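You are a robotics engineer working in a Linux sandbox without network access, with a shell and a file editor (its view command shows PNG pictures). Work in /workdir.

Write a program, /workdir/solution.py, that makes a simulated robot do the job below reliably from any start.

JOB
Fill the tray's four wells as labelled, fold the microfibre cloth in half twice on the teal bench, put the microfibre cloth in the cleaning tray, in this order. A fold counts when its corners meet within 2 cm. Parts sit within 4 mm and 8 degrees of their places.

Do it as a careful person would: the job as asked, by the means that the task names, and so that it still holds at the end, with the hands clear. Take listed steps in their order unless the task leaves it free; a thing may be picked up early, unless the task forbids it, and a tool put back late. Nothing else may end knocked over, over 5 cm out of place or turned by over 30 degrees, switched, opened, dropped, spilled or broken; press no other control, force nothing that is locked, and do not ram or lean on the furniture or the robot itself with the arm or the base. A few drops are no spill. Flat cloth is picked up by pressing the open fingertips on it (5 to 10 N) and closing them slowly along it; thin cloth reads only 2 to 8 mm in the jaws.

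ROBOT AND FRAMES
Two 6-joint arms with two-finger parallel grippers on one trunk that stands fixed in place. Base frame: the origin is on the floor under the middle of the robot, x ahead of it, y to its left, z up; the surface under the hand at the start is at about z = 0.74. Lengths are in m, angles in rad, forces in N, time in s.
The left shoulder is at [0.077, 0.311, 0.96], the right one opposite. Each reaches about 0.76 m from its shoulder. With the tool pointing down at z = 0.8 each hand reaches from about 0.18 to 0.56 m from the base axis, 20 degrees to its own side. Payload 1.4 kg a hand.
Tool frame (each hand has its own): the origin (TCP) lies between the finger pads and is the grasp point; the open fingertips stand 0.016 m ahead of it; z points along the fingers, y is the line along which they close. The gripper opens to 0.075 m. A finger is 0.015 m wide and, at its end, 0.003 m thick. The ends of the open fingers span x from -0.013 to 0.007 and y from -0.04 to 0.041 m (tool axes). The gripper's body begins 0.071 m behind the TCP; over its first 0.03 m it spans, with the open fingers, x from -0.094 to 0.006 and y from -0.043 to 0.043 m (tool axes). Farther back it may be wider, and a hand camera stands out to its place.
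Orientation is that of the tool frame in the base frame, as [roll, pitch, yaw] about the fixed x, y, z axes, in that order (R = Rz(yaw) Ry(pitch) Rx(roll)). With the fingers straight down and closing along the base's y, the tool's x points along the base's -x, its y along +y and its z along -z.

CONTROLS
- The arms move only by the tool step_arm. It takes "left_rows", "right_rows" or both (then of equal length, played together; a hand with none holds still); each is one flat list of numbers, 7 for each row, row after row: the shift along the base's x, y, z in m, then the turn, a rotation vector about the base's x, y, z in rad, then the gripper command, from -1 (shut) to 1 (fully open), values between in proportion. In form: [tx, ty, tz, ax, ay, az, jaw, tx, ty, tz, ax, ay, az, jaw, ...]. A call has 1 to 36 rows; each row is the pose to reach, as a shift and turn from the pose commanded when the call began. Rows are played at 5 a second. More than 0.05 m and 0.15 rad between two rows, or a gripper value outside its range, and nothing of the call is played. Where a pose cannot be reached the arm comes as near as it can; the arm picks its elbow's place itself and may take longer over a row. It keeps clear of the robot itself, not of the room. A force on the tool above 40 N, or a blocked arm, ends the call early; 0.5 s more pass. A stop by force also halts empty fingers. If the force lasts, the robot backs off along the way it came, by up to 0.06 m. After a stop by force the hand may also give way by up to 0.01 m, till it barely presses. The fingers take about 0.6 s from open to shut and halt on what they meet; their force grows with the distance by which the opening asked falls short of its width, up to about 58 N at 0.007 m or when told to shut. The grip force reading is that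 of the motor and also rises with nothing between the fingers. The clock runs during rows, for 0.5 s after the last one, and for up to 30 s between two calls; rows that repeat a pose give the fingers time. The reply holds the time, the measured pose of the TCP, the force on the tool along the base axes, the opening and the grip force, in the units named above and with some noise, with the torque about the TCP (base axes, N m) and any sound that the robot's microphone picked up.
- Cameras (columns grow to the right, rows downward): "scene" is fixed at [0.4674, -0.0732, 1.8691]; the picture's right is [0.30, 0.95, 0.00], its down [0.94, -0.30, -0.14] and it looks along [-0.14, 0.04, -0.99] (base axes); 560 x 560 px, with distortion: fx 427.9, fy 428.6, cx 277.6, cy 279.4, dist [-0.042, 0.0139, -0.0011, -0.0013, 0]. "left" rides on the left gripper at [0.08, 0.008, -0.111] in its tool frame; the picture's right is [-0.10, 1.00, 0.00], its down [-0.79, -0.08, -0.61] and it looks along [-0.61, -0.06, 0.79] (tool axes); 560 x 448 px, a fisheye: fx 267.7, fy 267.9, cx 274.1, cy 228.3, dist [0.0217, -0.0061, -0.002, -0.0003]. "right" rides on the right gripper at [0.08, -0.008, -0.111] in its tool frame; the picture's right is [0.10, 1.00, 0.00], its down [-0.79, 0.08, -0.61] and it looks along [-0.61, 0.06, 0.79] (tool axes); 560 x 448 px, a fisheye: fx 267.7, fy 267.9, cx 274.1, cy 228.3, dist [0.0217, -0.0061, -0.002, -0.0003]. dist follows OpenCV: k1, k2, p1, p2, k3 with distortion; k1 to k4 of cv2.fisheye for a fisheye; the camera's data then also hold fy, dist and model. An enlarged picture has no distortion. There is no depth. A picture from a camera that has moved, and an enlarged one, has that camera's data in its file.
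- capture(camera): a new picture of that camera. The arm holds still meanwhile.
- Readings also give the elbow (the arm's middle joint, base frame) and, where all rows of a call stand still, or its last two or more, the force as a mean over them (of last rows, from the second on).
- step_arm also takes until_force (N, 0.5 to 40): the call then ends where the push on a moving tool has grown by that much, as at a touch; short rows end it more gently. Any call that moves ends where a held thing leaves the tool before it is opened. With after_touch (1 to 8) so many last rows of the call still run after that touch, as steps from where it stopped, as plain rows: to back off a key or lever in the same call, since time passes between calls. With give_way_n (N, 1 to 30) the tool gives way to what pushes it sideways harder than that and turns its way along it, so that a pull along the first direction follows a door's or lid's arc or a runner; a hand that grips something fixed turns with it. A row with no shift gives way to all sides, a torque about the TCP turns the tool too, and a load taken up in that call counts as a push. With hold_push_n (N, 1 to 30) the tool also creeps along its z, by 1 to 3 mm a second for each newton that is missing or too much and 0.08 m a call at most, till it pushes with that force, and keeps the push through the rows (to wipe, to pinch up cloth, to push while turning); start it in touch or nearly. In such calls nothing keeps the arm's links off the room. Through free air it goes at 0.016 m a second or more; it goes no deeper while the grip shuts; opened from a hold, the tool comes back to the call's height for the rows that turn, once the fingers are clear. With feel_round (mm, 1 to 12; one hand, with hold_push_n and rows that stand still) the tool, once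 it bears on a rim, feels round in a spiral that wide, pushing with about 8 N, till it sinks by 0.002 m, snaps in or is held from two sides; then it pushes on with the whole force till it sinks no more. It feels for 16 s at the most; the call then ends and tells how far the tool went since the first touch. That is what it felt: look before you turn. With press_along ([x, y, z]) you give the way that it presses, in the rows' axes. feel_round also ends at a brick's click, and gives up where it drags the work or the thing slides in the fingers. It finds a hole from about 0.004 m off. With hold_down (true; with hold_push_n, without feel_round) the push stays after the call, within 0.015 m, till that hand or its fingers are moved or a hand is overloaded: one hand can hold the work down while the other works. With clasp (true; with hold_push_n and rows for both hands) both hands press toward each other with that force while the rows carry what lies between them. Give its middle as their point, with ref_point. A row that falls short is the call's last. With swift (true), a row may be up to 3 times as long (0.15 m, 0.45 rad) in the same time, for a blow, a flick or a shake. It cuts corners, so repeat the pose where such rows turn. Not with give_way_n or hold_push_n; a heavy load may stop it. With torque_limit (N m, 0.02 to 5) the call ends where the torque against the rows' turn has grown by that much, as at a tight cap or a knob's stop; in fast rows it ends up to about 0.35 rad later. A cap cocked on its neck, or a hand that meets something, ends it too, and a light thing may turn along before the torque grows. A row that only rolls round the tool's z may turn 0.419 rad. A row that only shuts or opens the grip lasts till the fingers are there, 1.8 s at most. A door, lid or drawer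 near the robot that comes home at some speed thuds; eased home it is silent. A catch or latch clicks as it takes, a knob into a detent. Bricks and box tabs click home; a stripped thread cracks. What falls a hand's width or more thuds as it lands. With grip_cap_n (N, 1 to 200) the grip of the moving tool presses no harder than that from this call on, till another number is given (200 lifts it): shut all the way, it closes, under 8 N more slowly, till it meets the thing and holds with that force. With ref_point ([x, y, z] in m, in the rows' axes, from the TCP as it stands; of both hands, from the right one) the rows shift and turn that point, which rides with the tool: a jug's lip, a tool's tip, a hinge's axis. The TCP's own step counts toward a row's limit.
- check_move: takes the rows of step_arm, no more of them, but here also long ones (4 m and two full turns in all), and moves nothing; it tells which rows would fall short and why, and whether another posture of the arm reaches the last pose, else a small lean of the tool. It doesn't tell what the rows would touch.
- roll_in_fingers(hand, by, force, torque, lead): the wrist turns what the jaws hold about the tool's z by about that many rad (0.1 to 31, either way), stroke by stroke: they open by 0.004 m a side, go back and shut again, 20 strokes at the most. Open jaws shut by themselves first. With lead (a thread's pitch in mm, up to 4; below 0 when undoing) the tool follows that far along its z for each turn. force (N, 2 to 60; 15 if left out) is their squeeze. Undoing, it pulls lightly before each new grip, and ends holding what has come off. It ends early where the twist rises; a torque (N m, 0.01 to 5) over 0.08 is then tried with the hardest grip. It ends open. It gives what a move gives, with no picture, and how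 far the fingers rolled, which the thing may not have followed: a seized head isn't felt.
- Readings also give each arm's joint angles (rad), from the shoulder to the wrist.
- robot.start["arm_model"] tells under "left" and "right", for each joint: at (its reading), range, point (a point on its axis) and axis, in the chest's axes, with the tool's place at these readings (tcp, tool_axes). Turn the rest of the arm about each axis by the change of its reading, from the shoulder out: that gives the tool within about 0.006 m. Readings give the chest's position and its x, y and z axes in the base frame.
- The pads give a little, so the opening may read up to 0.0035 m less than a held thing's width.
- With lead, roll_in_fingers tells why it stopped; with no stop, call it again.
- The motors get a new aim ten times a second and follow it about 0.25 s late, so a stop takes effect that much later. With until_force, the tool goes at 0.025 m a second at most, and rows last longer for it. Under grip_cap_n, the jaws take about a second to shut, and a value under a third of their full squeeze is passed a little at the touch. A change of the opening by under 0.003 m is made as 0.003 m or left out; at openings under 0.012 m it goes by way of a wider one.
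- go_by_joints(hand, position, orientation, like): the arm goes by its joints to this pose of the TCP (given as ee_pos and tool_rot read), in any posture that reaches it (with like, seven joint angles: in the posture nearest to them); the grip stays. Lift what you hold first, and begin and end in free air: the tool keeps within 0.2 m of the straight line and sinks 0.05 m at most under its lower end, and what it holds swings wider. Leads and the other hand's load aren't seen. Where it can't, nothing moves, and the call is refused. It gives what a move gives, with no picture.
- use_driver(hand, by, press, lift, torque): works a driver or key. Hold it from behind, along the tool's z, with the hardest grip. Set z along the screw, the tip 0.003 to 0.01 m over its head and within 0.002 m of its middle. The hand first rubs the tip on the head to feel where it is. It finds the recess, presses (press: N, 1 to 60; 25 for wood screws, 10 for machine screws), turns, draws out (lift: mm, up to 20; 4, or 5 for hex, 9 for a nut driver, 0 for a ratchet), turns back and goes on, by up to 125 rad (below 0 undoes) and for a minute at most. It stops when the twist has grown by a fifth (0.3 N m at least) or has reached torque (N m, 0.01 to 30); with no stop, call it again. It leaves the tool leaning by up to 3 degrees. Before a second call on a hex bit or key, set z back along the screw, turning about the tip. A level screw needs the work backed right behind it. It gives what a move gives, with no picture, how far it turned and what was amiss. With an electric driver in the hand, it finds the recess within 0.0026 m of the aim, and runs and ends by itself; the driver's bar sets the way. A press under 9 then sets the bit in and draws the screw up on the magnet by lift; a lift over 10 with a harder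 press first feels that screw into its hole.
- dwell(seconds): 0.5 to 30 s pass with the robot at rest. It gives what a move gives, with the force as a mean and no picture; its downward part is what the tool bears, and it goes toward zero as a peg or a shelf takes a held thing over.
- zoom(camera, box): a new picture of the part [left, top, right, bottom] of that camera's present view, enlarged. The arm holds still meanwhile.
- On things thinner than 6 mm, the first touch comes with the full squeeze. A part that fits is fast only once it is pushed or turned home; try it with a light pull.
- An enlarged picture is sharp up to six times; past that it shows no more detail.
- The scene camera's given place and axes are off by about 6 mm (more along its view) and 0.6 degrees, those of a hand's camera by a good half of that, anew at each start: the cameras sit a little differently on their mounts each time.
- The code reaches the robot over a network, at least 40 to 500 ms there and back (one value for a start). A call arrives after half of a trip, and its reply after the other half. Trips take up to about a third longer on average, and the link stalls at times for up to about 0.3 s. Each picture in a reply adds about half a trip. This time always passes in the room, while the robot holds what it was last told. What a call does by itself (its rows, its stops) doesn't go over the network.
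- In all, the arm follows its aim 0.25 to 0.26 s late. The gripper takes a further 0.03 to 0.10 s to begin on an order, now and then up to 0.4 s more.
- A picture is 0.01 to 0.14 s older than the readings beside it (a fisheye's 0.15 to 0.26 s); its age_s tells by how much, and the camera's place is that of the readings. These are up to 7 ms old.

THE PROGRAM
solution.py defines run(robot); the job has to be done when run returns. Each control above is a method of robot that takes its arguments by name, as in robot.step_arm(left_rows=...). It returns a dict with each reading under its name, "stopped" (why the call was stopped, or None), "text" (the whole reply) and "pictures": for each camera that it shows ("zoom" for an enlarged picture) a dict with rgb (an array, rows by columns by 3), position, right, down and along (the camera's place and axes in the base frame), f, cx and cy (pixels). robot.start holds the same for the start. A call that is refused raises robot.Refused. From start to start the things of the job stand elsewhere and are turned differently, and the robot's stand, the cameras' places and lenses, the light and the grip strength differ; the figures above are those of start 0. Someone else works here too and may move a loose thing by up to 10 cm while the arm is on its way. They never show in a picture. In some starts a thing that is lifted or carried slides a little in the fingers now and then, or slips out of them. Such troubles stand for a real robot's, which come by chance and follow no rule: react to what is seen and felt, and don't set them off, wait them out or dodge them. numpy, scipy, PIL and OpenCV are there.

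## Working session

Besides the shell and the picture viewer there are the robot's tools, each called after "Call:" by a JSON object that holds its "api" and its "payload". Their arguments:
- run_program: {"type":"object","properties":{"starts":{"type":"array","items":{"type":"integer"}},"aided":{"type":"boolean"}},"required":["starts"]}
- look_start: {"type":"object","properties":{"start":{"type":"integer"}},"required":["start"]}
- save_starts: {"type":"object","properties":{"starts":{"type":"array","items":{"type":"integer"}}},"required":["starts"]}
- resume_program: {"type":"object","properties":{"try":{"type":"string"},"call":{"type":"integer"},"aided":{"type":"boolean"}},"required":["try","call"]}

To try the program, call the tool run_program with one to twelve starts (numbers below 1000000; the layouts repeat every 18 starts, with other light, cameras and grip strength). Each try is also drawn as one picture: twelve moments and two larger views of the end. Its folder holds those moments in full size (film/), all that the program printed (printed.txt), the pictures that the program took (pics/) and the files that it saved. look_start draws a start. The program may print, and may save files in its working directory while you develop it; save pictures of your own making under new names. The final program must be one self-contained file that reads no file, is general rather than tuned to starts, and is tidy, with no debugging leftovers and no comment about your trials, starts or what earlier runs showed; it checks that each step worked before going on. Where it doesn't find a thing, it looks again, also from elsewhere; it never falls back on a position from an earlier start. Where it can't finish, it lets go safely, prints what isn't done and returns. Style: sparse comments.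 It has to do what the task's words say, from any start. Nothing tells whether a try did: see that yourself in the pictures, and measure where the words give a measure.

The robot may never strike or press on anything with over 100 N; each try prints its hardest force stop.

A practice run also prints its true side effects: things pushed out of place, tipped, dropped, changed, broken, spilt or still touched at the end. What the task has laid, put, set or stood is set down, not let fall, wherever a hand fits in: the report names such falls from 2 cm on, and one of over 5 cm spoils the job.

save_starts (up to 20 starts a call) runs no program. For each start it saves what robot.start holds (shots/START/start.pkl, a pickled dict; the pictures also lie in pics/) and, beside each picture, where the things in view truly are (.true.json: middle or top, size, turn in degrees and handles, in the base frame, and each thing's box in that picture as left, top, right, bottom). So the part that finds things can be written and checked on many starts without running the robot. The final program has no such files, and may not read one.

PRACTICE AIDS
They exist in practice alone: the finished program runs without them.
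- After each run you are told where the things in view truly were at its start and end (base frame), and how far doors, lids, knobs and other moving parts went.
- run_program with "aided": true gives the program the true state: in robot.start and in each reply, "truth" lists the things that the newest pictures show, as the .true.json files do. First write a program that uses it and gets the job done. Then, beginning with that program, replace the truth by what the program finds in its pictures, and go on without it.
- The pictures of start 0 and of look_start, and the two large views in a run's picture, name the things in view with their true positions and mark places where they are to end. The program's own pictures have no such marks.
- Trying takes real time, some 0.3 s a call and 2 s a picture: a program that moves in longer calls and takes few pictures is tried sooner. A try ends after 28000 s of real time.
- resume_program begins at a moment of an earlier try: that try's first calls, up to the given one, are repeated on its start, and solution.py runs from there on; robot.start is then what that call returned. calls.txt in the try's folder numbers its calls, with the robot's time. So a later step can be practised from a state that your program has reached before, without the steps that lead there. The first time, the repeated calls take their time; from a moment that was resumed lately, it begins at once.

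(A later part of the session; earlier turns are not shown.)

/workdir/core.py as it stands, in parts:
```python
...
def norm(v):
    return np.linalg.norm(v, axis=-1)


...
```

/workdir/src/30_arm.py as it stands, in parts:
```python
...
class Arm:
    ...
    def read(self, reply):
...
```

View /workdir/tmp/m.png

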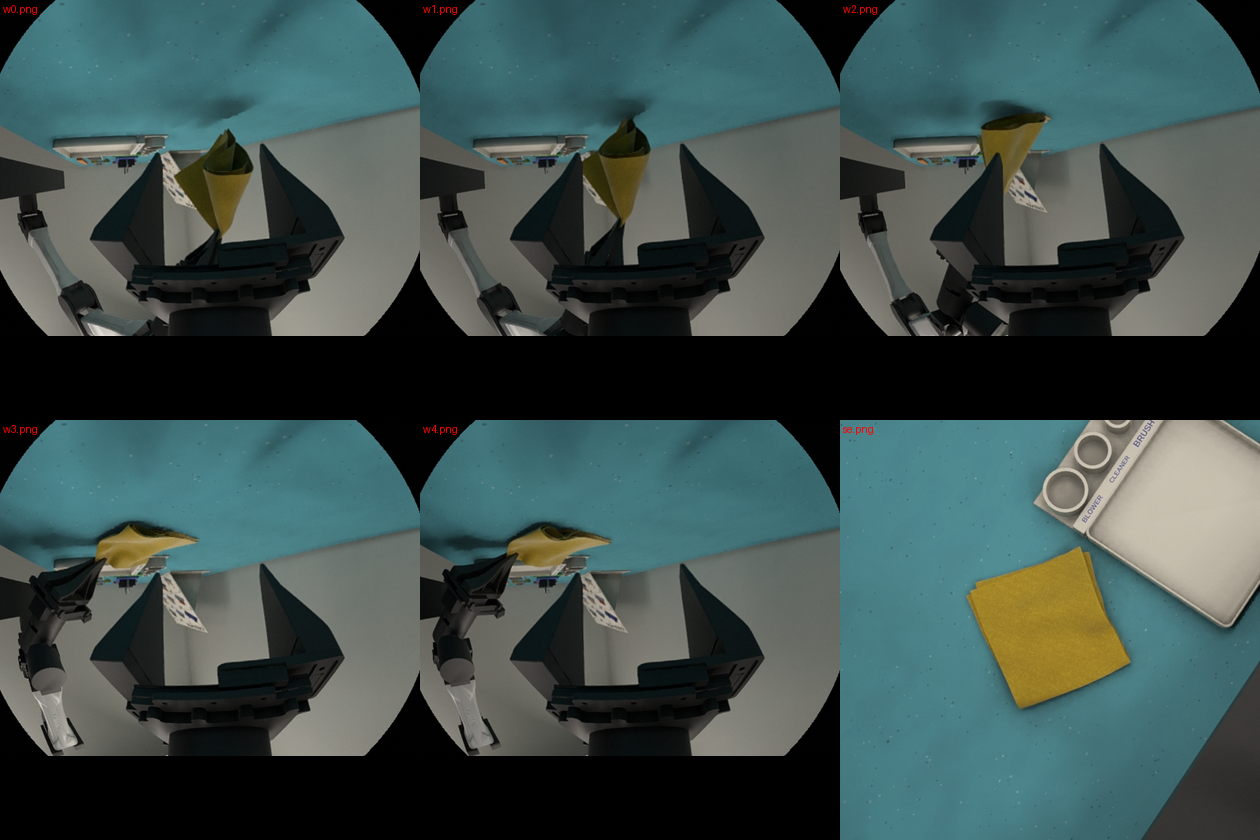

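```bash
cd /workdir; cat > tmp/pred.py <<'EOF'
import re,sys,glob,numpy as np
for f in sorted(sum([glob.glob(f'runs/{r}_start*/dev.txt') for r in sys.argv[1:]],[])):
    t=open(f).read()
    if 'width' not in t: continue
    t=t[t.index('width'):]
    def C(tag):
        m=re.search(r'^'+tag+r' (\[\[.*\]\])',t,re.M); return np.array(eval(m.group(1)),float) if m else None
    def tip(tag,h):
        m=re.search(r'^'+tag+' '+h+r' p \[(.*?)\] yt \[(.*?)\]',t,re.M); p=np.array(m.group(1).split(),float)*1e3; y,ti=np.radians(np.array(m.group(2).split(),float))
        return p[:2]+(15.5*np.sin(ti)+2*np.cos(ti))*np.array([np.cos(y),np.sin(y)])
    l,r=tip('shut','l'),tip('shut','r'); v=(l-r)/np.linalg.norm(l-r); u=np.array([v[1],-v[0]])
    g=C('sg')[:,:2]-l; P=np.c_[np.abs(g@u),g@v]
    e=C('sl'); l2,r2=tip('laid','l'),tip('laid','r')
    E=e[:,:2]-e[0,:2]
    print(f[5:16],'pred',np.round(P[1:]-P[0]).astype(int).tolist(),'laid',np.round(E[1:]).astype(int).tolist(),'len',np.round(P[:,0]))
EOF
python tmp/pred.py 028 030
```

```text
028_start11 pred [[-10, 12], [-10, 12], [-12, 5]] laid [[14, -8], [14, -8], [-31, 12]] len [134. 124. 124. 121.]
028_start29 pred [[-5, 12], [-20, 22], [-19, 9]] laid [[5, -4], [-16, 20], [-19, -32]] len [137. 132. 117. 118.]
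028_start47 pred [[-12, 18], [-12, 20], [-15, 16]] laid [[-12, 19], [-13, 23], [-26, 19]] len [139. 127. 127. 123.]
028_start62 pred [[-10, 4], [-12, 5], [-9, 2]] laid [[9, -10], [9, -7], [-17, -4]] len [135. 125. 123. 126.]
028_start80 pred [[-5, -1], [-5, 1], [-5, 1]] laid [[8, -3], [7, -1], [-7, -9]] len [129. 124. 124. 124.]
028_start98 pred [[-5, 1], [-6, 3], [-6, 0]] laid [[10, -2], [8, 1], [-12, -16]] len [129. 123. 123. 123.]
030_start10 pred [[-1, 6], [-4, 8], [-4, 1]] laid [[3, -17], [9, -22], [-19, -2]] len [124. 123. 121. 120.]
030_start28 pred [[1, -6], [-1, 0], [-1, 7]] laid [[11, -26], [15, -20], [-30, 1]] len [124. 125. 123. 123.]
030_start29 pred [[-7, -3], [-9, 4], [-9, 1]] laid [[-27, 43], [-21, 46], [-50, 36]] len [134. 127. 126. 125.]
030_start46 pred [[-5, 1], [-7, 10], [-5, 1]] laid [[7, -19], [12, -15], [-30, -13]] len [128. 124. 121. 123.]
030_start47 pred [[-4, 4], [-5, 6], [-14, 1]] laid [[4, -2], [18, -2], [-37, -10]] len [127. 123. 122. 113.]
030_start58 pred [[-20, 27], [-21, 30], [-15, 7]] laid [[-16, 11], [-15, 17], [-38, 4]] len [143. 123. 122. 128.]
030_start65 pred [[-4, 4], [-5, 9], [-8, 4]] laid [[15, -6], [25, -8], [-14, -7]] len [130. 126. 126. 123.]
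030_start76 pred [[14, -39], [2, 6], [-3, 0]] laid [[30, -34], [18, -9], [-18, 3]] len [124. 139. 127. 122.]
030_start94 pred [[9, -15], [-2, -2], [-1, -4]] laid [[52, -21], [40, 1], [-8, -12]] len [126. 135. 125. 126.]
```

```bash
cd /workdir; ls; wc -l src/*.py exp.py harness.py; cat src/10_base.py src/20_cam.py
```

```text
__pycache__
build.sh
core.py
dev.py
exp.py
harness.py
mont.py
pics
runs
shots
show.sh
solution.py
src
start0
tmp
vis.py
  140 src/10_base.py
  192 src/20_cam.py
  371 src/30_arm.py
   52 src/60_sheet.py
   80 src/70_fold.py
  287 exp.py
   33 harness.py
 1155 total
"""Fill the tray's wells, fold the cloth twice and lay it in the tray.

The scene camera maps the specks in the bench top. The hand cameras find themselves
on that map, which gives each arm's joint errors; all moves are planned in true poses.
"""
import cv2
import numpy as np
from scipy import ndimage
from scipy.optimize import least_squares
from scipy.spatial import cKDTree
from scipy.spatial.transform import Rotation

BENCH = 0.74
UP = np.array([0.0, 0.0, 1.0])
DOWN = np.diag([-1.0, 1.0, -1.0])
OPEN = 0.075
TIP = 0.016
JOINTS = [0, 1, 3, 4, 5, 6]


class Trouble(Exception):
    """A step that did not work."""


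class OutOfReach(Trouble):
    """A move that the arm cannot make."""


# ---------------------------------------------------------------- geometry

def rot(v):
    return cv2.Rodrigues(np.asarray(v, float))[0]


def rotvec(R):
    return Rotation.from_matrix(R).as_rotvec()


def nearest_rotation(M):
    u, _, v = np.linalg.svd(np.asarray(M, float))
    return u @ v


def norm(v):
    return np.linalg.norm(v, axis=-1)


def unit(v):
    v = np.asarray(v, float)
    return v / (norm(v)[..., None] + 1e-12)


def wrap(a):
    return (a + np.pi) % (2 * np.pi) - np.pi


def heading(a):
    return np.array([np.cos(a), np.sin(a), 0.0])


def bearing(v):
    return np.arctan2(v[1], v[0])


def at(p, z):
    return np.array([p[0], p[1], z])


def tool(yaw, tilt=0.0):
    """Fingers down, leaning by tilt toward the heading yaw, closing across it."""
    return rot([0, 0, yaw]) @ rot([0, -tilt, 0]) @ DOWN


def yaw_tilt(R):
    yaw = bearing(np.cross(R[:, 1], UP))
    return yaw, np.arctan2(R[:, 2] @ heading(yaw), -R[2, 2])


def skew(v):
    return np.cross(np.eye(3), np.asarray(v)[..., None, :])


def line(a, b, step=0.025, turn=0.1, rows=1):
    """Poses (position, rotation, opening) from after a up to b."""
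    w = rotvec(b[1] @ a[1].T)
    n = int(max(rows, np.ceil(norm(b[0] - a[0]) / step), np.ceil(norm(w) / turn)))
    return [(a[0] + (b[0] - a[0]) * s, rot(w * s) @ a[1], a[2] + (b[2] - a[2]) * s)
            for s in np.arange(1, n + 1) / n]


def route(poses, **pace):
    return [p for a, b in zip(poses, poses[1:]) for p in line(a, b, **pace)]


class Chain:
    """Kinematics of one arm."""

    def __init__(self, model, chest):
        self.q0 = np.array(model['at'])[JOINTS]
        self.limits = np.array(model['range'])[JOINTS]
        self.points = np.array(model['point'])[JOINTS] + chest
        self.axes = unit(np.array(model['axis'])[JOINTS])
        self.p0 = np.array(model['tcp']) + chest
        self.R0 = nearest_rotation(np.array(model['tool_axes']).T)

    def frames(self, q):
        R, t, points, axes = np.eye(3), np.zeros(3), [], []
        for point, axis, angle in zip(self.points, self.axes, q - self.q0):
            points.append(R @ point + t)
            axes.append(R @ axis)
            R = R @ rot(axis * angle)
            t = points[-1] - R @ point
        return R @ self.p0 + t, R @ self.R0, np.array(points), np.array(axes)

    def pose(self, q):
        return self.frames(q)[:2]

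    def solve(self, p, R, q):
        """Joint angles for a pose, and how far they miss it."""
        for _ in range(30):
            now, turned, points, axes = self.frames(q)
            miss = np.r_[p - now, 0.2 * rotvec(R @ turned.T)]
            if np.abs(miss).max() < 3e-5:
                break
            J = np.vstack([np.cross(axes, now - points).T, 0.2 * axes.T])
            step = np.linalg.solve(J.T @ J + 1e-5 * np.eye(6), J.T @ miss)
            q = q + step * min(1.0, 0.4 / np.abs(step).max())
            q[2] = max(q[2], 0.3)
        return q, norm(miss)

    def load(self, q):
        """Rough gravity torque on each joint."""
        p, _, points, axes = self.frames(q)
        centres = [points[0], (points[1] + points[2]) / 2, (points[2] + points[3]) / 2,
                   points[4], points[5], 0.7 * points[5] + 0.3 * p]
        masses = np.array([0.0, 1.2, 0.9, 0.4, 0.35, 0.7])
        levers = np.triu(np.ones((6, 6)))[..., None] * (np.array(centres) - points[:, None])
        return (axes * np.cross(masses @ levers, -9.8 * UP)).sum(1)


# ---------------------------------------------------------------- cameras

class View:
    """A picture with its camera."""

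    def __init__(self, picture):
        self.rgb = picture['rgb']
        self.p = np.array(picture['position'], float)
        self.R = nearest_rotation(np.array([picture[k] for k in ('right', 'down', 'along')]).T)
        self.f = np.array([picture['f'], picture.get('fy', picture['f'])])
        self.c = np.array([picture['cx'], picture['cy']])
        self.model = picture.get('model')
        self.k = np.array(picture.get('dist', []), float)
        self.hand = None

    def _distort(self, x):
        if self.model != 'radial':
            return x
        k, a, b = self.k, x[..., :1], x[..., 1:]
        r = np.minimum(a * a + b * b, 2.0)
        tangent = [2 * k[2] * a * b + k[3] * (r + 2 * a * a), 2 * k[3] * a * b + k[2] * (r + 2 * b * b)]
        return x * (1 + k[0] * r + k[1] * r ** 2 + k[4] * r ** 3) + np.concatenate(tangent, -1)

    def _fisheye(self, t):
        return 1 + sum(k * t ** (2 * i + 2) for i, k in enumerate(self.k))

    def project(self, points):
        X = (np.asarray(points, float) - self.p) @ self.R
        if self.model == 'fisheye':
            t = np.minimum(np.arctan2(norm(X[..., :2]), X[..., 2]), 1.6)[..., None]
            x = unit(X[..., :2]) * t * self._fisheye(t)
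        else:
            x = self._distort(X[..., :2] / np.maximum(X[..., 2:], 1e-3))
        return x * self.f + self.c

    def rays(self, pixels):
        """Directions in the camera's axes."""
        d = (np.asarray(pixels, float) - self.c) / self.f
        if self.model == 'fisheye':
            t = r = norm(d)[..., None]
            for _ in range(6):
                t = r / self._fisheye(t)
            return np.concatenate([unit(d) * np.sin(t), np.cos(t)], -1)
        x = d
        for _ in range(6):
            x = x + d - self._distort(x)
        return unit(np.concatenate([x, np.ones_like(x[..., :1])], -1))

    def ground(self, pixels, z=BENCH):
        d = self.rays(pixels) @ self.R.T
        return self.p + d * (z - self.p[2]) / np.minimum(d[..., 2:], -1e-3)

    def inside(self, pixels, margin=0):
        size = np.array(self.rgb.shape[1::-1])
        ok = ((pixels >= margin) & (pixels <= size - 1 - margin)).all(-1)
        return ok & (norm(pixels - self.c) < 285 - margin) if self.model == 'fisheye' else ok

    def box(self, points, margin=4):
        """A square zoom box round some points."""
        px = self.project(points).reshape(-1, 2)
        size = np.array(self.rgb.shape[1::-1]) - 1
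        half = np.clip(np.ptp(px, axis=0).max() / 2 + margin, 35, size.min() / 2)
        mid = np.clip((px.min(0) + px.max(0)) / 2, half, size - half)
        return [int(v) for v in np.r_[mid - half, mid + half]]


def sample(image, pixels):
    flat = np.asarray(pixels, np.float32).reshape(-1, 2)
    padded = np.zeros((-(-len(flat) // 1000) * 1000, 2), np.float32)
    padded[:len(flat)] = flat
    out = cv2.remap(image, padded.reshape(-1, 1000, 2), None, cv2.INTER_LINEAR, borderMode=cv2.BORDER_REPLICATE)
    return out.reshape(len(padded), -1)[:len(flat)].reshape(np.shape(pixels)[:-1] + image.shape[2:])


def channels(rgb, blur=3):
    return np.moveaxis(cv2.medianBlur(rgb, blur).astype(np.float32) + 2, -1, 0)


def teal(rgb):
    r, g, b = channels(rgb, 5)
    return (r < 0.82 * g) & (b > 0.75 * g) & (b < 1.4 * g) & (g > 40)


def specks(rgb, least):
    """Light and dark specks in the bench top: pixels and signed strengths."""
    bench = ndimage.binary_closing(teal(rgb), iterations=2).astype(np.uint8)
    bench = cv2.erode(bench, np.ones((11, 11), np.uint8), borderValue=0) > 0
    if bench.sum() < 500:
        return np.zeros((0, 2)), np.zeros(0)
    grey = np.log(rgb.astype(np.float32) @ np.float32([0.3, 0.4, 0.3]) + 8)
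    d = cv2.GaussianBlur(grey, (0, 0), 1.1) - cv2.GaussianBlur(grey, (0, 0), 2.2)
    d /= 1.48 * np.median(np.abs(d[bench])) + 1e-6
    size = np.abs(d)
    y, x = np.nonzero(bench & (size > least) & (size >= cv2.dilate(size, np.ones((7, 7), np.uint8))))
    xx = d[y, x + 1] + d[y, x - 1] - 2 * d[y, x]
    yy = d[y + 1, x] + d[y - 1, x] - 2 * d[y, x]
    xy = (d[y + 1, x + 1] + d[y - 1, x - 1] - d[y + 1, x - 1] - d[y - 1, x + 1]) / 4
    round_ = xx * yy - xy ** 2 > 0.13 * (xx + yy) ** 2
    x, y, xx, yy = x[round_], y[round_], xx[round_], yy[round_]
    return np.c_[x - (d[y, x + 1] - d[y, x - 1]) / (2 * xx), y - (d[y + 1, x] - d[y - 1, x]) / (2 * yy)], d[y, x]


def bench_hits(p, R, rays, pivot):
    """Where rays meet the bench, and how that follows a shift and a turn about pivot."""
    w = rays @ R.T
    fall = np.minimum(w[:, 2], -0.05)
    reach = (BENCH - p[2]) / fall
    hits = p + w * reach[:, None]
    A = np.tile(np.eye(3)[:2], (len(w), 1, 1))
    A[:, :, 2] = -w[:, :2] / fall[:, None]
    return hits[:, :2], np.concatenate([A, -A @ skew(hits - pivot)], 2), reach


def moved(p, R, x, pivot):
    return pivot + x[:3] + rot(x[3:]) @ (p - pivot), rot(x[3:]) @ R


class SpeckMap:
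    """The bench's specks as the scene camera sees them."""

    def __init__(self, view):
        self.p, self.R = view.p, view.R
        self.rays, self.signs = np.zeros((0, 3)), np.zeros(0)
        self.place(self.p, self.R)

    def place(self, p, R):
        self.p, self.R = p, R
        self.xy, self.J, _ = bench_hits(p, R, self.rays, p)
        self.tree = cKDTree(np.c_[self.xy, self.signs])

    def add(self, view):
        pixels, strength = specks(view.rgb, 4.5)
        rays, signs = view.rays(pixels), np.sign(strength)
        new = self.tree.query(np.c_[bench_hits(self.p, self.R, rays, self.p)[0], signs])[0] > 0.002
        self.rays, self.signs = np.vstack([self.rays, rays[new]]), np.r_[self.signs, signs[new]]
        self.place(self.p, self.R)

    def _search(self, hits, J, noise, signs, prior, beam=120):
        """Beam search over the pairings of specks, with a Kalman update for each."""
        X, P, score = np.zeros((1, 6)), prior[None], np.zeros(1)
        for hit, Ji, N, sign in zip(hits, J, noise, signs):
            guess = hit + X @ Ji.T
            PJ = P @ Ji.T
            S = Ji @ PJ + 2 * N
            W = np.linalg.inv(S)
            k = 24 if len(X) < beam else 6
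            e = self.xy[self.tree.query(np.c_[guess, np.full(len(X), sign)], k)[1]] - guess[:, None]
            gain = np.log(6.4e-5) - 0.5 * (np.log(np.linalg.det(S))[:, None] + np.einsum('bki,bij,bkj->bk', e, W, e))
            gain = (np.c_[gain, np.full(len(X), np.log(0.4))] + score[:, None]).ravel()
            best = np.argsort(-gain)[:beam]
            b, c = np.divmod(best, k + 1)
            K = (PJ @ W)[b] * (c < k)[:, None, None]
            X = X[b] + np.einsum('bij,bj->bi', K, e[b, np.minimum(c, k - 1)])
            P, score = P[b] - K @ PJ[b].transpose(0, 2, 1), gain[best]
        return X[0], P[0], score[0]

    def locate(self, view, pivot, shift, turn):
        """The camera's true pose, its information, and how it follows the scene camera's pose."""
        pixels, strength = specks(view.rgb, 3.8)
        if len(pixels) < 6 or len(self.xy) < 100:
            return None
        rays, signs = view.rays(pixels), np.sign(strength)
        hits, J, reach = bench_hits(view.p, view.R, rays, pivot)
        usable = (reach < 0.5) & (np.abs(J[:, :, 2]).max(1) < 3) & (self.tree.query(np.c_[hits, signs])[0] < 0.04)
        keep = [i for i in np.argsort(-np.minimum(np.abs(strength), 9) / np.sqrt(reach)) if usable[i]]
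        if len(keep) < 6:
            return None
        rays, signs, hits, J, reach = rays[keep], signs[keep], hits[keep], J[keep], reach[keep]
        noise = J[:, :, :3] @ J[:, :, :3].transpose(0, 2, 1) * (reach[:, None, None] * 0.0026) ** 2
        noise += np.eye(2) * 0.0004 ** 2
        prior = np.diag(np.repeat([shift, turn], 3) ** 2)
        x, C, score = self._search(hits[:45], J[:45], noise[:45], signs[:45], prior)
        if score < (25 if turn > 0.02 else 12):
            return None
        guess = hits + J @ x
        for _ in range(5):
            match = self.tree.query(np.c_[guess, signs])[1]
            e = self.xy[match] - guess
            good = np.einsum('ni,nij,nj->n', e, np.linalg.inv(noise + J @ C @ J.transpose(0, 2, 1)), e) < 8
            p, R = moved(view.p, view.R, x, pivot)
            hits, J, _ = bench_hits(p, R, rays, pivot + x[:3])
            JW = J[good].transpose(0, 2, 1) @ np.linalg.inv(noise[good])
            info = (JW @ J[good]).sum(0)
            C = np.linalg.inv(info + np.linalg.inv(prior))
            dx = C @ (np.einsum('nij,nj->i', JW, (self.xy[match] - hits)[good]) - np.linalg.solve(prior, x))
            x = np.r_[x[:3] + dx[:3], rotvec(rot(dx[3:]) @ rot(x[3:]))]
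            guess = hits + J @ dx
        if good.sum() < 8:
            return None
        return moved(view.p, view.R, x, pivot), C, C @ (JW @ self.J[match[good]]).sum(0)
```

```bash
cd /workdir; cat src/30_arm.py
```

```text
# ---------------------------------------------------------------- arms

# An arm's errors: joint offsets, sag under load and backlash, the camera's seat, and the
# tool's shift in the middle of its work space, where the readings are nearly right.
ERROR_MEAN = np.r_[0, -0.005, 0, 0, 0, 0, 0, 0.0007, 0, 0.0073, 0.007, 0,
                   -0.003, -0.0017, -0.0004, -0.0008, -0.003, -0.0018, np.zeros(9)]
ERROR_SPREAD = np.r_[0.008, 0.01, 0.01, 0.065, 0.05, 0.06, 1e-5, 0.0005, 0.0007, 0.003, 0.005, 0.003,
                     np.full(6, 0.001), np.full(3, 0.0006), np.full(3, 0.005), np.full(3, 0.0012)]
SCENE_SPREAD = np.array([0.006, 0.006, 0.012, 0.01, 0.01, 0.01])
WOBBLE = np.diag(np.repeat([0.0006, 0.0025], 3) ** 2)
FRICTION = np.array([0.008, 0.024, 0.021, 0.021, 0.019, 0.015])
STIFFNESS = np.array([80.0, 80.0, 80.0, 10.0, 10.0, 10.0])
FINGER_APEX = np.array([0.0058, 0.0395, 0.0160])


class Arm:
    def __init__(self, name, start):
        self.name, self.side = name, 1 if name == 'left' else -1
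        self.chain = Chain(start['arm_model'][name], np.array(start['chest position']))
        self.shoulder = self.chain.points[0]
        self.read(start)
        middle = self.chain.solve(np.array([0.4, 0.3 * self.side, 0.85]), DOWN, self.q)[0]
        self.middle = middle, np.array([np.ones(6), self.chain.load(middle), np.zeros(6)])
        self.fixes = []
        self.adopt(ERROR_MEAN)
        self.aim, self.jaw = self.q.copy(), self.opening
        self.way, self.droop = np.zeros(6), np.zeros(6)
        self.plain = View(start['pictures'][name])
        p, R = self.chain.pose(self.q)
        self.mount = R.T @ (self.plain.p - p), R.T @ self.plain.R

    def read(self, reply):
        p = np.array(reply[self.name + '_ee_pos'])
        R = Rotation.from_euler('xyz', reply[self.name + '_tool_rot']).as_matrix()
        q = np.array(reply[self.name + '_joint angles'])[JOINTS]
        exact, miss = self.chain.solve(p, R, q)
        self.q = exact if miss < 1e-3 and np.abs(exact - q).max() < 0.01 else q
        self.opening = reply[self.name + '_opening']
        self.grip = reply[self.name + '_grasp_force']
        self.force = np.array(reply[self.name + '_ft_force'])

    def adopt(self, errors):
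        self.errors, self.shift = errors, np.zeros(3)
        p, _, self.middle_gradient = self.model(*self.middle)
        self.shift = self.chain.pose(self.middle[0])[0] - p + errors[24:]

    def terms(self):
        return np.array([np.ones(6), self.chain.load(self.q), np.tanh((self.aim - self.q - self.droop) / 0.005)])

    def model(self, q, terms):
        """The tool's true pose at these readings, and its gradient by the joints' errors."""
        p, R, points, axes = self.chain.frames(q + (terms * self.errors[:18].reshape(3, 6)).sum(0))
        J = np.vstack([np.cross(axes, p - points).T, axes.T])
        return p + self.shift, R, np.hstack([J * term for term in terms])

    def pose(self):
        return self.model(self.q, self.terms())[:2]

    def state(self):
        return (*self.pose(), self.jaw)

    def camera(self, p, R):
        return p + R @ (self.mount[0] + self.errors[18:21]), R @ rot(self.errors[21:24]) @ self.mount[1]

    def view_from(self, p, R):
        self.plain.p, self.plain.R = self.camera(p, R)
        return self.plain

    def joints(self, p, R, near=None):
        """Readings at which the tool truly has this pose, or None."""
        if near is None:
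            swing = self.side * -bearing(p - self.shoulder)
            roll = wrap(yaw_tilt(R)[0] - bearing(p - self.shoulder))
            near = np.array([swing, 0.8, 1.2, 1.0, 1.57, self.side * roll])
        q, miss = self.chain.solve(p - self.shift, R, near + self.errors[:6])
        q = q - self.errors[:6] - self.errors[6:12] * self.chain.load(q)
        room = np.minimum(q - self.chain.limits[:, 0], self.chain.limits[:, 1] - q)
        return q if miss < 5e-4 and room.min() > 0.02 and q[2] > 0.38 else None

    def misfit(self, fix):
        """How far a camera fix lies from the error model, and the model's gradient."""
        p, R, J = self.model(fix['q'], fix['terms'])
        J[:3] -= self.middle_gradient[:3]
        cp, cR = self.camera(p, R)
        turn = fix['pose'][1] @ cR.T
        miss = np.r_[fix['pose'][0] + turn @ (p - cp) - p, rotvec(turn)]
        seat = np.block([[R, skew(cp - p) @ R], [np.zeros((3, 3)), R]])
        return miss, np.hstack([J, seat, np.eye(6)[:, :3]])

    def strain(self, force):
        """The lead of the joints that makes the tool push with this force."""
        p, _, points, axes = self.chain.frames(self.q)
        return np.cross(axes, p - points) @ force / STIFFNESS

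    def aims(self, path):
        """Joint aims for a path: each joint is led by its friction."""
        q, way, out = self.q, np.clip((self.aim - self.q - self.droop) / FRICTION, -1, 1), []
        for p, R, jaw in path:
            target = self.joints(p, R, q)
            if target is None:
                raise OutOfReach(f'the {self.name} hand cannot reach {np.round(p, 2)}')
            step = target - q
            way = np.where(np.abs(step) > 0.0015, np.sign(step), way)
            aim = target + self.droop + way * (FRICTION - self.errors[12:18])
            out.append((np.clip(aim, self.chain.limits[:, 0] + 0.002, self.chain.limits[:, 1] - 0.002), jaw))
            q = target
        return out


def finger_shift(view, mount):
    """Shift and roll of the camera's seat that put the open fingertips where they are seen."""
    p, R = mount
    centre = FINGER_APEX * [1, 0, 1]
    across = np.array([0.0, 1.0, 0.0])
    sight = unit((centre - p) * [1, 0, 1])
    back = np.cross(across, sight)
    back *= -np.sign(back[2])
    view.p, view.R = p, R
    span, found = np.arange(-0.012, 0.012, 0.0001), []
    grey = cv2.GaussianBlur(view.rgb.astype(np.float32).mean(2), (0, 0), 0.6)
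    for side in (-1, 1):
        grid = centre + (side * FINGER_APEX[1] + span)[None, :, None] * across + span[:, None, None] * back
        patch = sample(grey, view.project(grid))
        dark, light = np.percentile(patch[-30:], 10), np.median(patch[:120])
        labels = ndimage.label(patch < (dark + light) / 2)[0]
        finger = labels == np.bincount(labels[-1], minlength=2)[1:].argmax() + 1
        rows = np.nonzero(finger.sum(1) >= 10)[0]
        if light < 1.5 * dark + 8 or len(rows) < 50 or rows[0] < 30:
            return None
        y, x = np.nonzero(finger[rows[0]:rows[0] + 30])
        if not 700 < len(x) < 1500:
            return None
        found.append([side * FINGER_APEX[1] + span[0] + 0.0001 * x.mean(), span[0] + 0.0001 * (rows[0] + y.mean())])
    (y0, h0), (y1, h1) = found
    scale = 2 * FINGER_APEX[1] / (y1 - y0)
    seen = centre + (y0 + y1) / 2 * across + ((h0 + h1) / 2 - 0.0017) * back
    roll = rot(np.cross(unit((y1 - y0) * across + (h1 - h0) * back), across))
    return np.r_[centre - scale * roll @ (seen - p) - p, rotvec(roll)]


class Rig:
    """The robot, moved and read in true poses."""

    def __init__(self, robot):
        self.robot = robot
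        self.left, self.right = self.arms = [Arm(name, robot.start) for name in ('left', 'right')]
        self.scene = View(robot.start['pictures']['scene'])
        self.map = SpeckMap(self.scene)
        self.calibrated = False

    def send(self, aims, free=True, **options):
        """Play joint aims; returns why the robot stopped, if it did."""
        count = max(len(a) for a in aims.values())
        steps = [{arm: (arm.aim, arm.jaw) for arm in aims}]
        for i in range(count):
            last, goal = steps[-1], {arm: a[min(i, len(a) - 1)] for arm, a in aims.items()}
            parts = 1
            for arm in aims:
                (p0, R0), (p1, R1) = arm.chain.pose(last[arm][0]), arm.chain.pose(goal[arm][0])
                parts = max(parts, int(norm(p1 - p0) / 0.044) + 1, int(norm(rotvec(R1 @ R0.T)) / 0.135) + 1)
            steps += [{arm: (last[arm][0] + (goal[arm][0] - last[arm][0]) * k / parts, goal[arm][1]) for arm in aims}
                      for k in range(1, parts + 1)]
        for chunk in np.array_split(np.array(steps[1:]), -(-(len(steps) - 1) // 36)):
            rows = {}
            for arm in aims:
                p0, R0 = arm.chain.pose(arm.aim)
                poses = [(*arm.chain.pose(step[arm][0]), step[arm][1]) for step in chunk]
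                rows[arm.name + '_rows'] = [float(v) for p, R, jaw in poses for v in
                                            (*(p - p0), *rotvec(R @ R0.T), np.clip(2 * jaw / OPEN - 1, -1, 1))]
            reply = self.robot.step_arm(**rows, **options)
            stop = reply['stopped'] or ('out of reach' if 'out of reach' in reply['text'] else None)
            for arm in self.arms:
                before = arm.q
                arm.read(reply)
                if arm in aims:
                    self._track(arm, before, [step[arm] for step in chunk], stop, free and not options)
                elif stop and 'measured one' in stop and f'{arm.name} hand' in stop:
                    arm.aim = arm.q.copy()
            if stop:
                return stop
        return None

    @staticmethod
    def _track(arm, before, steps, stop, free):
        """Keep account of the commanded joints and of how far the arm droops below them."""
        start, (arm.aim, arm.jaw) = arm.aim, steps[-1]
        if stop and "row's line" in stop:
            here = arm.chain.pose(arm.q)[0]
            ends = [start] + [step[0] for step in steps]
            dense = [a + (b - a) * s for a, b in zip(ends, ends[1:]) for s in np.linspace(0, 1, 10)]
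            arm.aim = min(dense, key=lambda q: norm(arm.chain.pose(q)[0] - here))
        elif stop:
            arm.aim = arm.q.copy()
        elif free:
            lag = arm.aim - arm.q - arm.droop
            last_step = steps[-1][0] - ([start] + [s[0] for s in steps if np.any(s[0] != steps[-1][0])])[-1]
            led = (np.abs(arm.q - before) > 0.003) & (lag * last_step > 0) & (np.abs(lag) > 0.4 * FRICTION)
            arm.droop += np.where(led | (np.abs(lag) > FRICTION), 0.7 * (lag - np.sign(lag) * FRICTION), 0)
        if stop:
            arm.jaw = arm.opening if steps[-1][1] > arm.opening else max(steps[-1][1], 0.0)

    def play(self, paths, rest=1, **options):
        aims = {}
        for arm, path in paths.items():
            before = path[-2] if len(path) > 1 else arm.state()
            ease = [line(before, path[-1], 1, 1, 10)[i] for i in (5, 8, 9)]
            far = norm(path[-1][0] - before[0]) > 0.008 or norm(rotvec(path[-1][1] @ before[1].T)) > 0.03
            aims[arm] = arm.aims(path[:-1] + ease if far else path)
        count = max(len(a) for a in aims.values()) + rest
        return self.send({arm: a + a[-1:] * (count - len(a)) for arm, a in aims.items()}, **options)

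    def move(self, arm, p=None, R=None, jaw=None, step=0.025, **options):
        now = arm.state()
        goal = [a if b is None else b for a, b in zip(now, (p, R, jaw))]
        return self.play({arm: line(now, goal, step)}, **options)

    def settle(self, goals, within=0.001, tries=4):
        """Nudge hands onto their poses."""
        for _ in range(tries):
            off = {arm: goal for arm, goal in goals.items() if norm(arm.pose()[0] - goal[0]) > within
                   or norm(rotvec(goal[1] @ arm.pose()[1].T)) > 8 * within}
            if not off:
                return
            self.play({arm: [(*goal[:2], arm.jaw)] for arm, goal in off.items()})

    def swing(self, goals):
        """Go by the joints through free air."""
        aims = {}
        for arm, (p, R, jaw) in goals.items():
            q = arm.joints(p, R)
            if q is None:
                raise OutOfReach(f'the {arm.name} hand cannot reach {np.round(p, 2)}')
            q = q + arm.droop + np.sign(q - arm.q) * FRICTION
            n = max(2, int(np.abs(q - arm.aim).max() / 0.085) + 2)
            shares = np.sin(np.linspace(0, np.pi / 2, n + 1)[1:]) * 0.5 + np.arange(1, n + 1) / n * 0.5
            aims[arm] = [(arm.aim + (q - arm.aim) * s, jaw) for s in (*shares, 1, 1)]
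        return self.send(aims)

    def grip(self, jaws, rows=3, rest=2, **options):
        return self.send({arm: [(arm.aim, arm.jaw + (jaw - arm.jaw) * min(1, k / rows)) for k in range(1, rows + rest + 1)]
                          for arm, jaw in jaws.items()}, **options)

    def overhead(self, points=None):
        """The scene camera's picture, or the part of it round some points."""
        if points is None:
            view = View(self.robot.capture(camera='scene')['pictures']['scene'])
        else:
            view = View(self.robot.zoom(camera='scene', box=self.scene.box(points))['pictures']['zoom'])
        view.p, view.R = self.map.p, self.map.R
        return view

    def look(self, arm, points=None, learn=True):
        """A hand camera's picture, whole (which can also refine the arm's model) or round some points."""
        if points is None:
            view = View(self.robot.capture(camera=arm.name)['pictures'][arm.name])
        else:
            box = arm.view_from(*arm.pose()).box(points)
            view = View(self.robot.zoom(camera=arm.name, box=box)['pictures']['zoom'])
        view.p, view.R = arm.camera(*arm.pose())
        if points is None and learn:
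            spread = (0.004, 0.015) if len(arm.fixes) > 2 else (0.006, 0.06)
            found = self.map.locate(view, arm.pose()[0], *spread)
            if found:
                arm.fixes.append(dict(q=arm.q, terms=arm.terms(), pose=found[0], C=found[1], follows=found[2],
                                      pivot=arm.pose()[0]))
                del arm.fixes[14:-30]
                self.fit([arm])
                view.p, view.R = arm.camera(*arm.pose())
        view.hand = (*arm.pose(), arm.opening)
        return view

    def fit(self, arms):
        """Fit the arms' errors to their fixes; until calibrated, the scene camera's pose too."""
        size = len(ERROR_MEAN)
        spread = np.r_[np.tile(ERROR_SPREAD, len(arms)), SCENE_SPREAD * (1e-4 if self.calibrated else 1)]
        scene = np.zeros(6)
        for _ in range(2 if self.calibrated else 4):
            H = np.diag(spread ** -2.0)
            g = -H @ np.concatenate([arm.errors - ERROR_MEAN for arm in arms] + [scene])
            for i, arm in enumerate(arms):
                for fix in arm.fixes:
                    miss, J = arm.misfit(fix)
                    miss = miss + fix['follows'] @ scene
                    A = np.zeros((6, len(spread)))
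                    A[:, i * size:(i + 1) * size], A[:, -6:] = J, -fix['follows']
                    W = np.linalg.inv(fix['C'] + WOBBLE)
                    if self.calibrated:
                        W /= max(1.0, miss @ W @ miss / 15)
                    H, g = H + A.T @ W @ A, g + A.T @ W @ miss
            step = np.linalg.solve(H, g)
            for i, arm in enumerate(arms):
                arm.adopt(arm.errors + step[i * size:(i + 1) * size])
            scene = scene + step[-6:]
        return scene

    def park(self, *arms):
        self.rise(*arms)
        self.swing({arm: (np.array([0.13, 0.57 * arm.side, 1.0]), tool(1.2 * arm.side, 0.3), arm.jaw) for arm in arms})

    def rise(self, *arms, height=0.93):
        """Lift hands straight up, drawing in and leaning out as far as the reach needs."""
        paths = {}
        for arm in arms:
            path = [arm.state()]
            while path[-1][0][2] < height - 0.005:
                p, R, jaw = path[-1]
                out = unit(at(p - arm.shoulder, 0))
                ways = [(p + 0.02 * UP - pull * out, rot(lean * np.cross(out, UP)) @ R, jaw)
                        for pull, lean in ((0, 0), (0, 0.04), (0.01, 0.06), (0.025, 0.08), (-0.01, -0.06))]
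                way = next((w for w in ways if arm.joints(w[0], w[1]) is not None), None)
                if way is None:
                    break
                path.append(way)
            if len(path) > 1:
                paths[arm] = path[1:]
        if paths:
            self.play(paths, rest=0)

    def survey(self):
        """Add the bench's specks within reach to the map."""
        self.scene = whole = self.overhead()
        bench = teal(whole.rgb)
        half = 0.21 * whole.f[0] / (whole.p[2] - BENCH)
        pixels = np.argwhere(bench)[::37, ::-1]
        places = whole.ground(pixels)
        pixels = pixels[(places[:, 0] < 0.9) & (np.abs(places[:, 1]) < 0.58)]
        total = len(pixels)
        while len(pixels) > 0.04 * total:
            centres = np.clip(pixels[::7], half, np.array(bench.shape[::-1]) - 1 - half)
            covered = np.abs(pixels[None] - centres[:, None]).max(2) < half - 2
            best = covered.sum(1).argmax()
            if not covered[best].any():
                break
            box = [int(v) for v in np.r_[centres[best] - half, centres[best] + half]]
            self.map.add(View(self.robot.zoom(camera='scene', box=box)['pictures']['zoom']))
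            pixels = pixels[~covered[best]]

    def calibrate(self):
        """Find the arms' joint errors, the cameras' seats and the scene camera's true pose."""
        self.park(*self.arms)
        self.survey()
        seats = {arm: [] for arm in self.arms}
        stations = [(0.40, 0.33, 0.93, -0.5, 0.25), (0.55, 0.27, 0.92, 0.1, 0.55), (0.47, 0.15, 0.91, 0.5, 0.35),
                    (0.44, 0.17, 0.90, -0.9, 0.15), (0.34, 0.19, 0.91, 0.0, 0.05), (0.50, 0.20, 0.90, -0.2, 0.35),
                    (0.48, 0.28, 0.91, -0.7, 0.35), (0.38, 0.22, 0.92, 0.3, 0.2)]
        for n, (x, y, z, yaw, tilt) in enumerate(stations):
            if n >= 5 and all(len(arm.fixes) >= 4 and len(seats[arm]) >= 2 for arm in self.arms):
                break
            self.swing({arm: (np.array([x, y * arm.side, z]), tool(yaw * arm.side, tilt), OPEN) for arm in self.arms})
            for arm in self.arms:
                self.look(arm)
                if len(seats[arm]) < 3:
                    p, R = arm.pose()
                    seat = finger_shift(self.look(arm, p + np.array([[0, 0.052, TIP], [0, -0.052, TIP]]) @ R.T), arm.mount)
                    if seat is not None:
                        seats[arm].append(seat)
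        for arm in self.arms:
            if len(arm.fixes) < 3:
                raise Trouble(f'the {arm.name} camera does not find the bench')
            if seats[arm]:
                seat = np.median(seats[arm], axis=0)
                arm.mount = arm.mount[0] + seat[:3], rot(seat[3:]) @ arm.mount[1]
        scene = self.fit(self.arms)
        self.map.place(*moved(self.map.p, self.map.R, scene, self.map.p))
        self.scene.p, self.scene.R = self.map.p, self.map.R
        for arm in self.arms:
            for fix in arm.fixes:
                fix['pose'] = moved(*fix['pose'], fix['follows'] @ scene, fix['pivot'])
        self.calibrated = True
```

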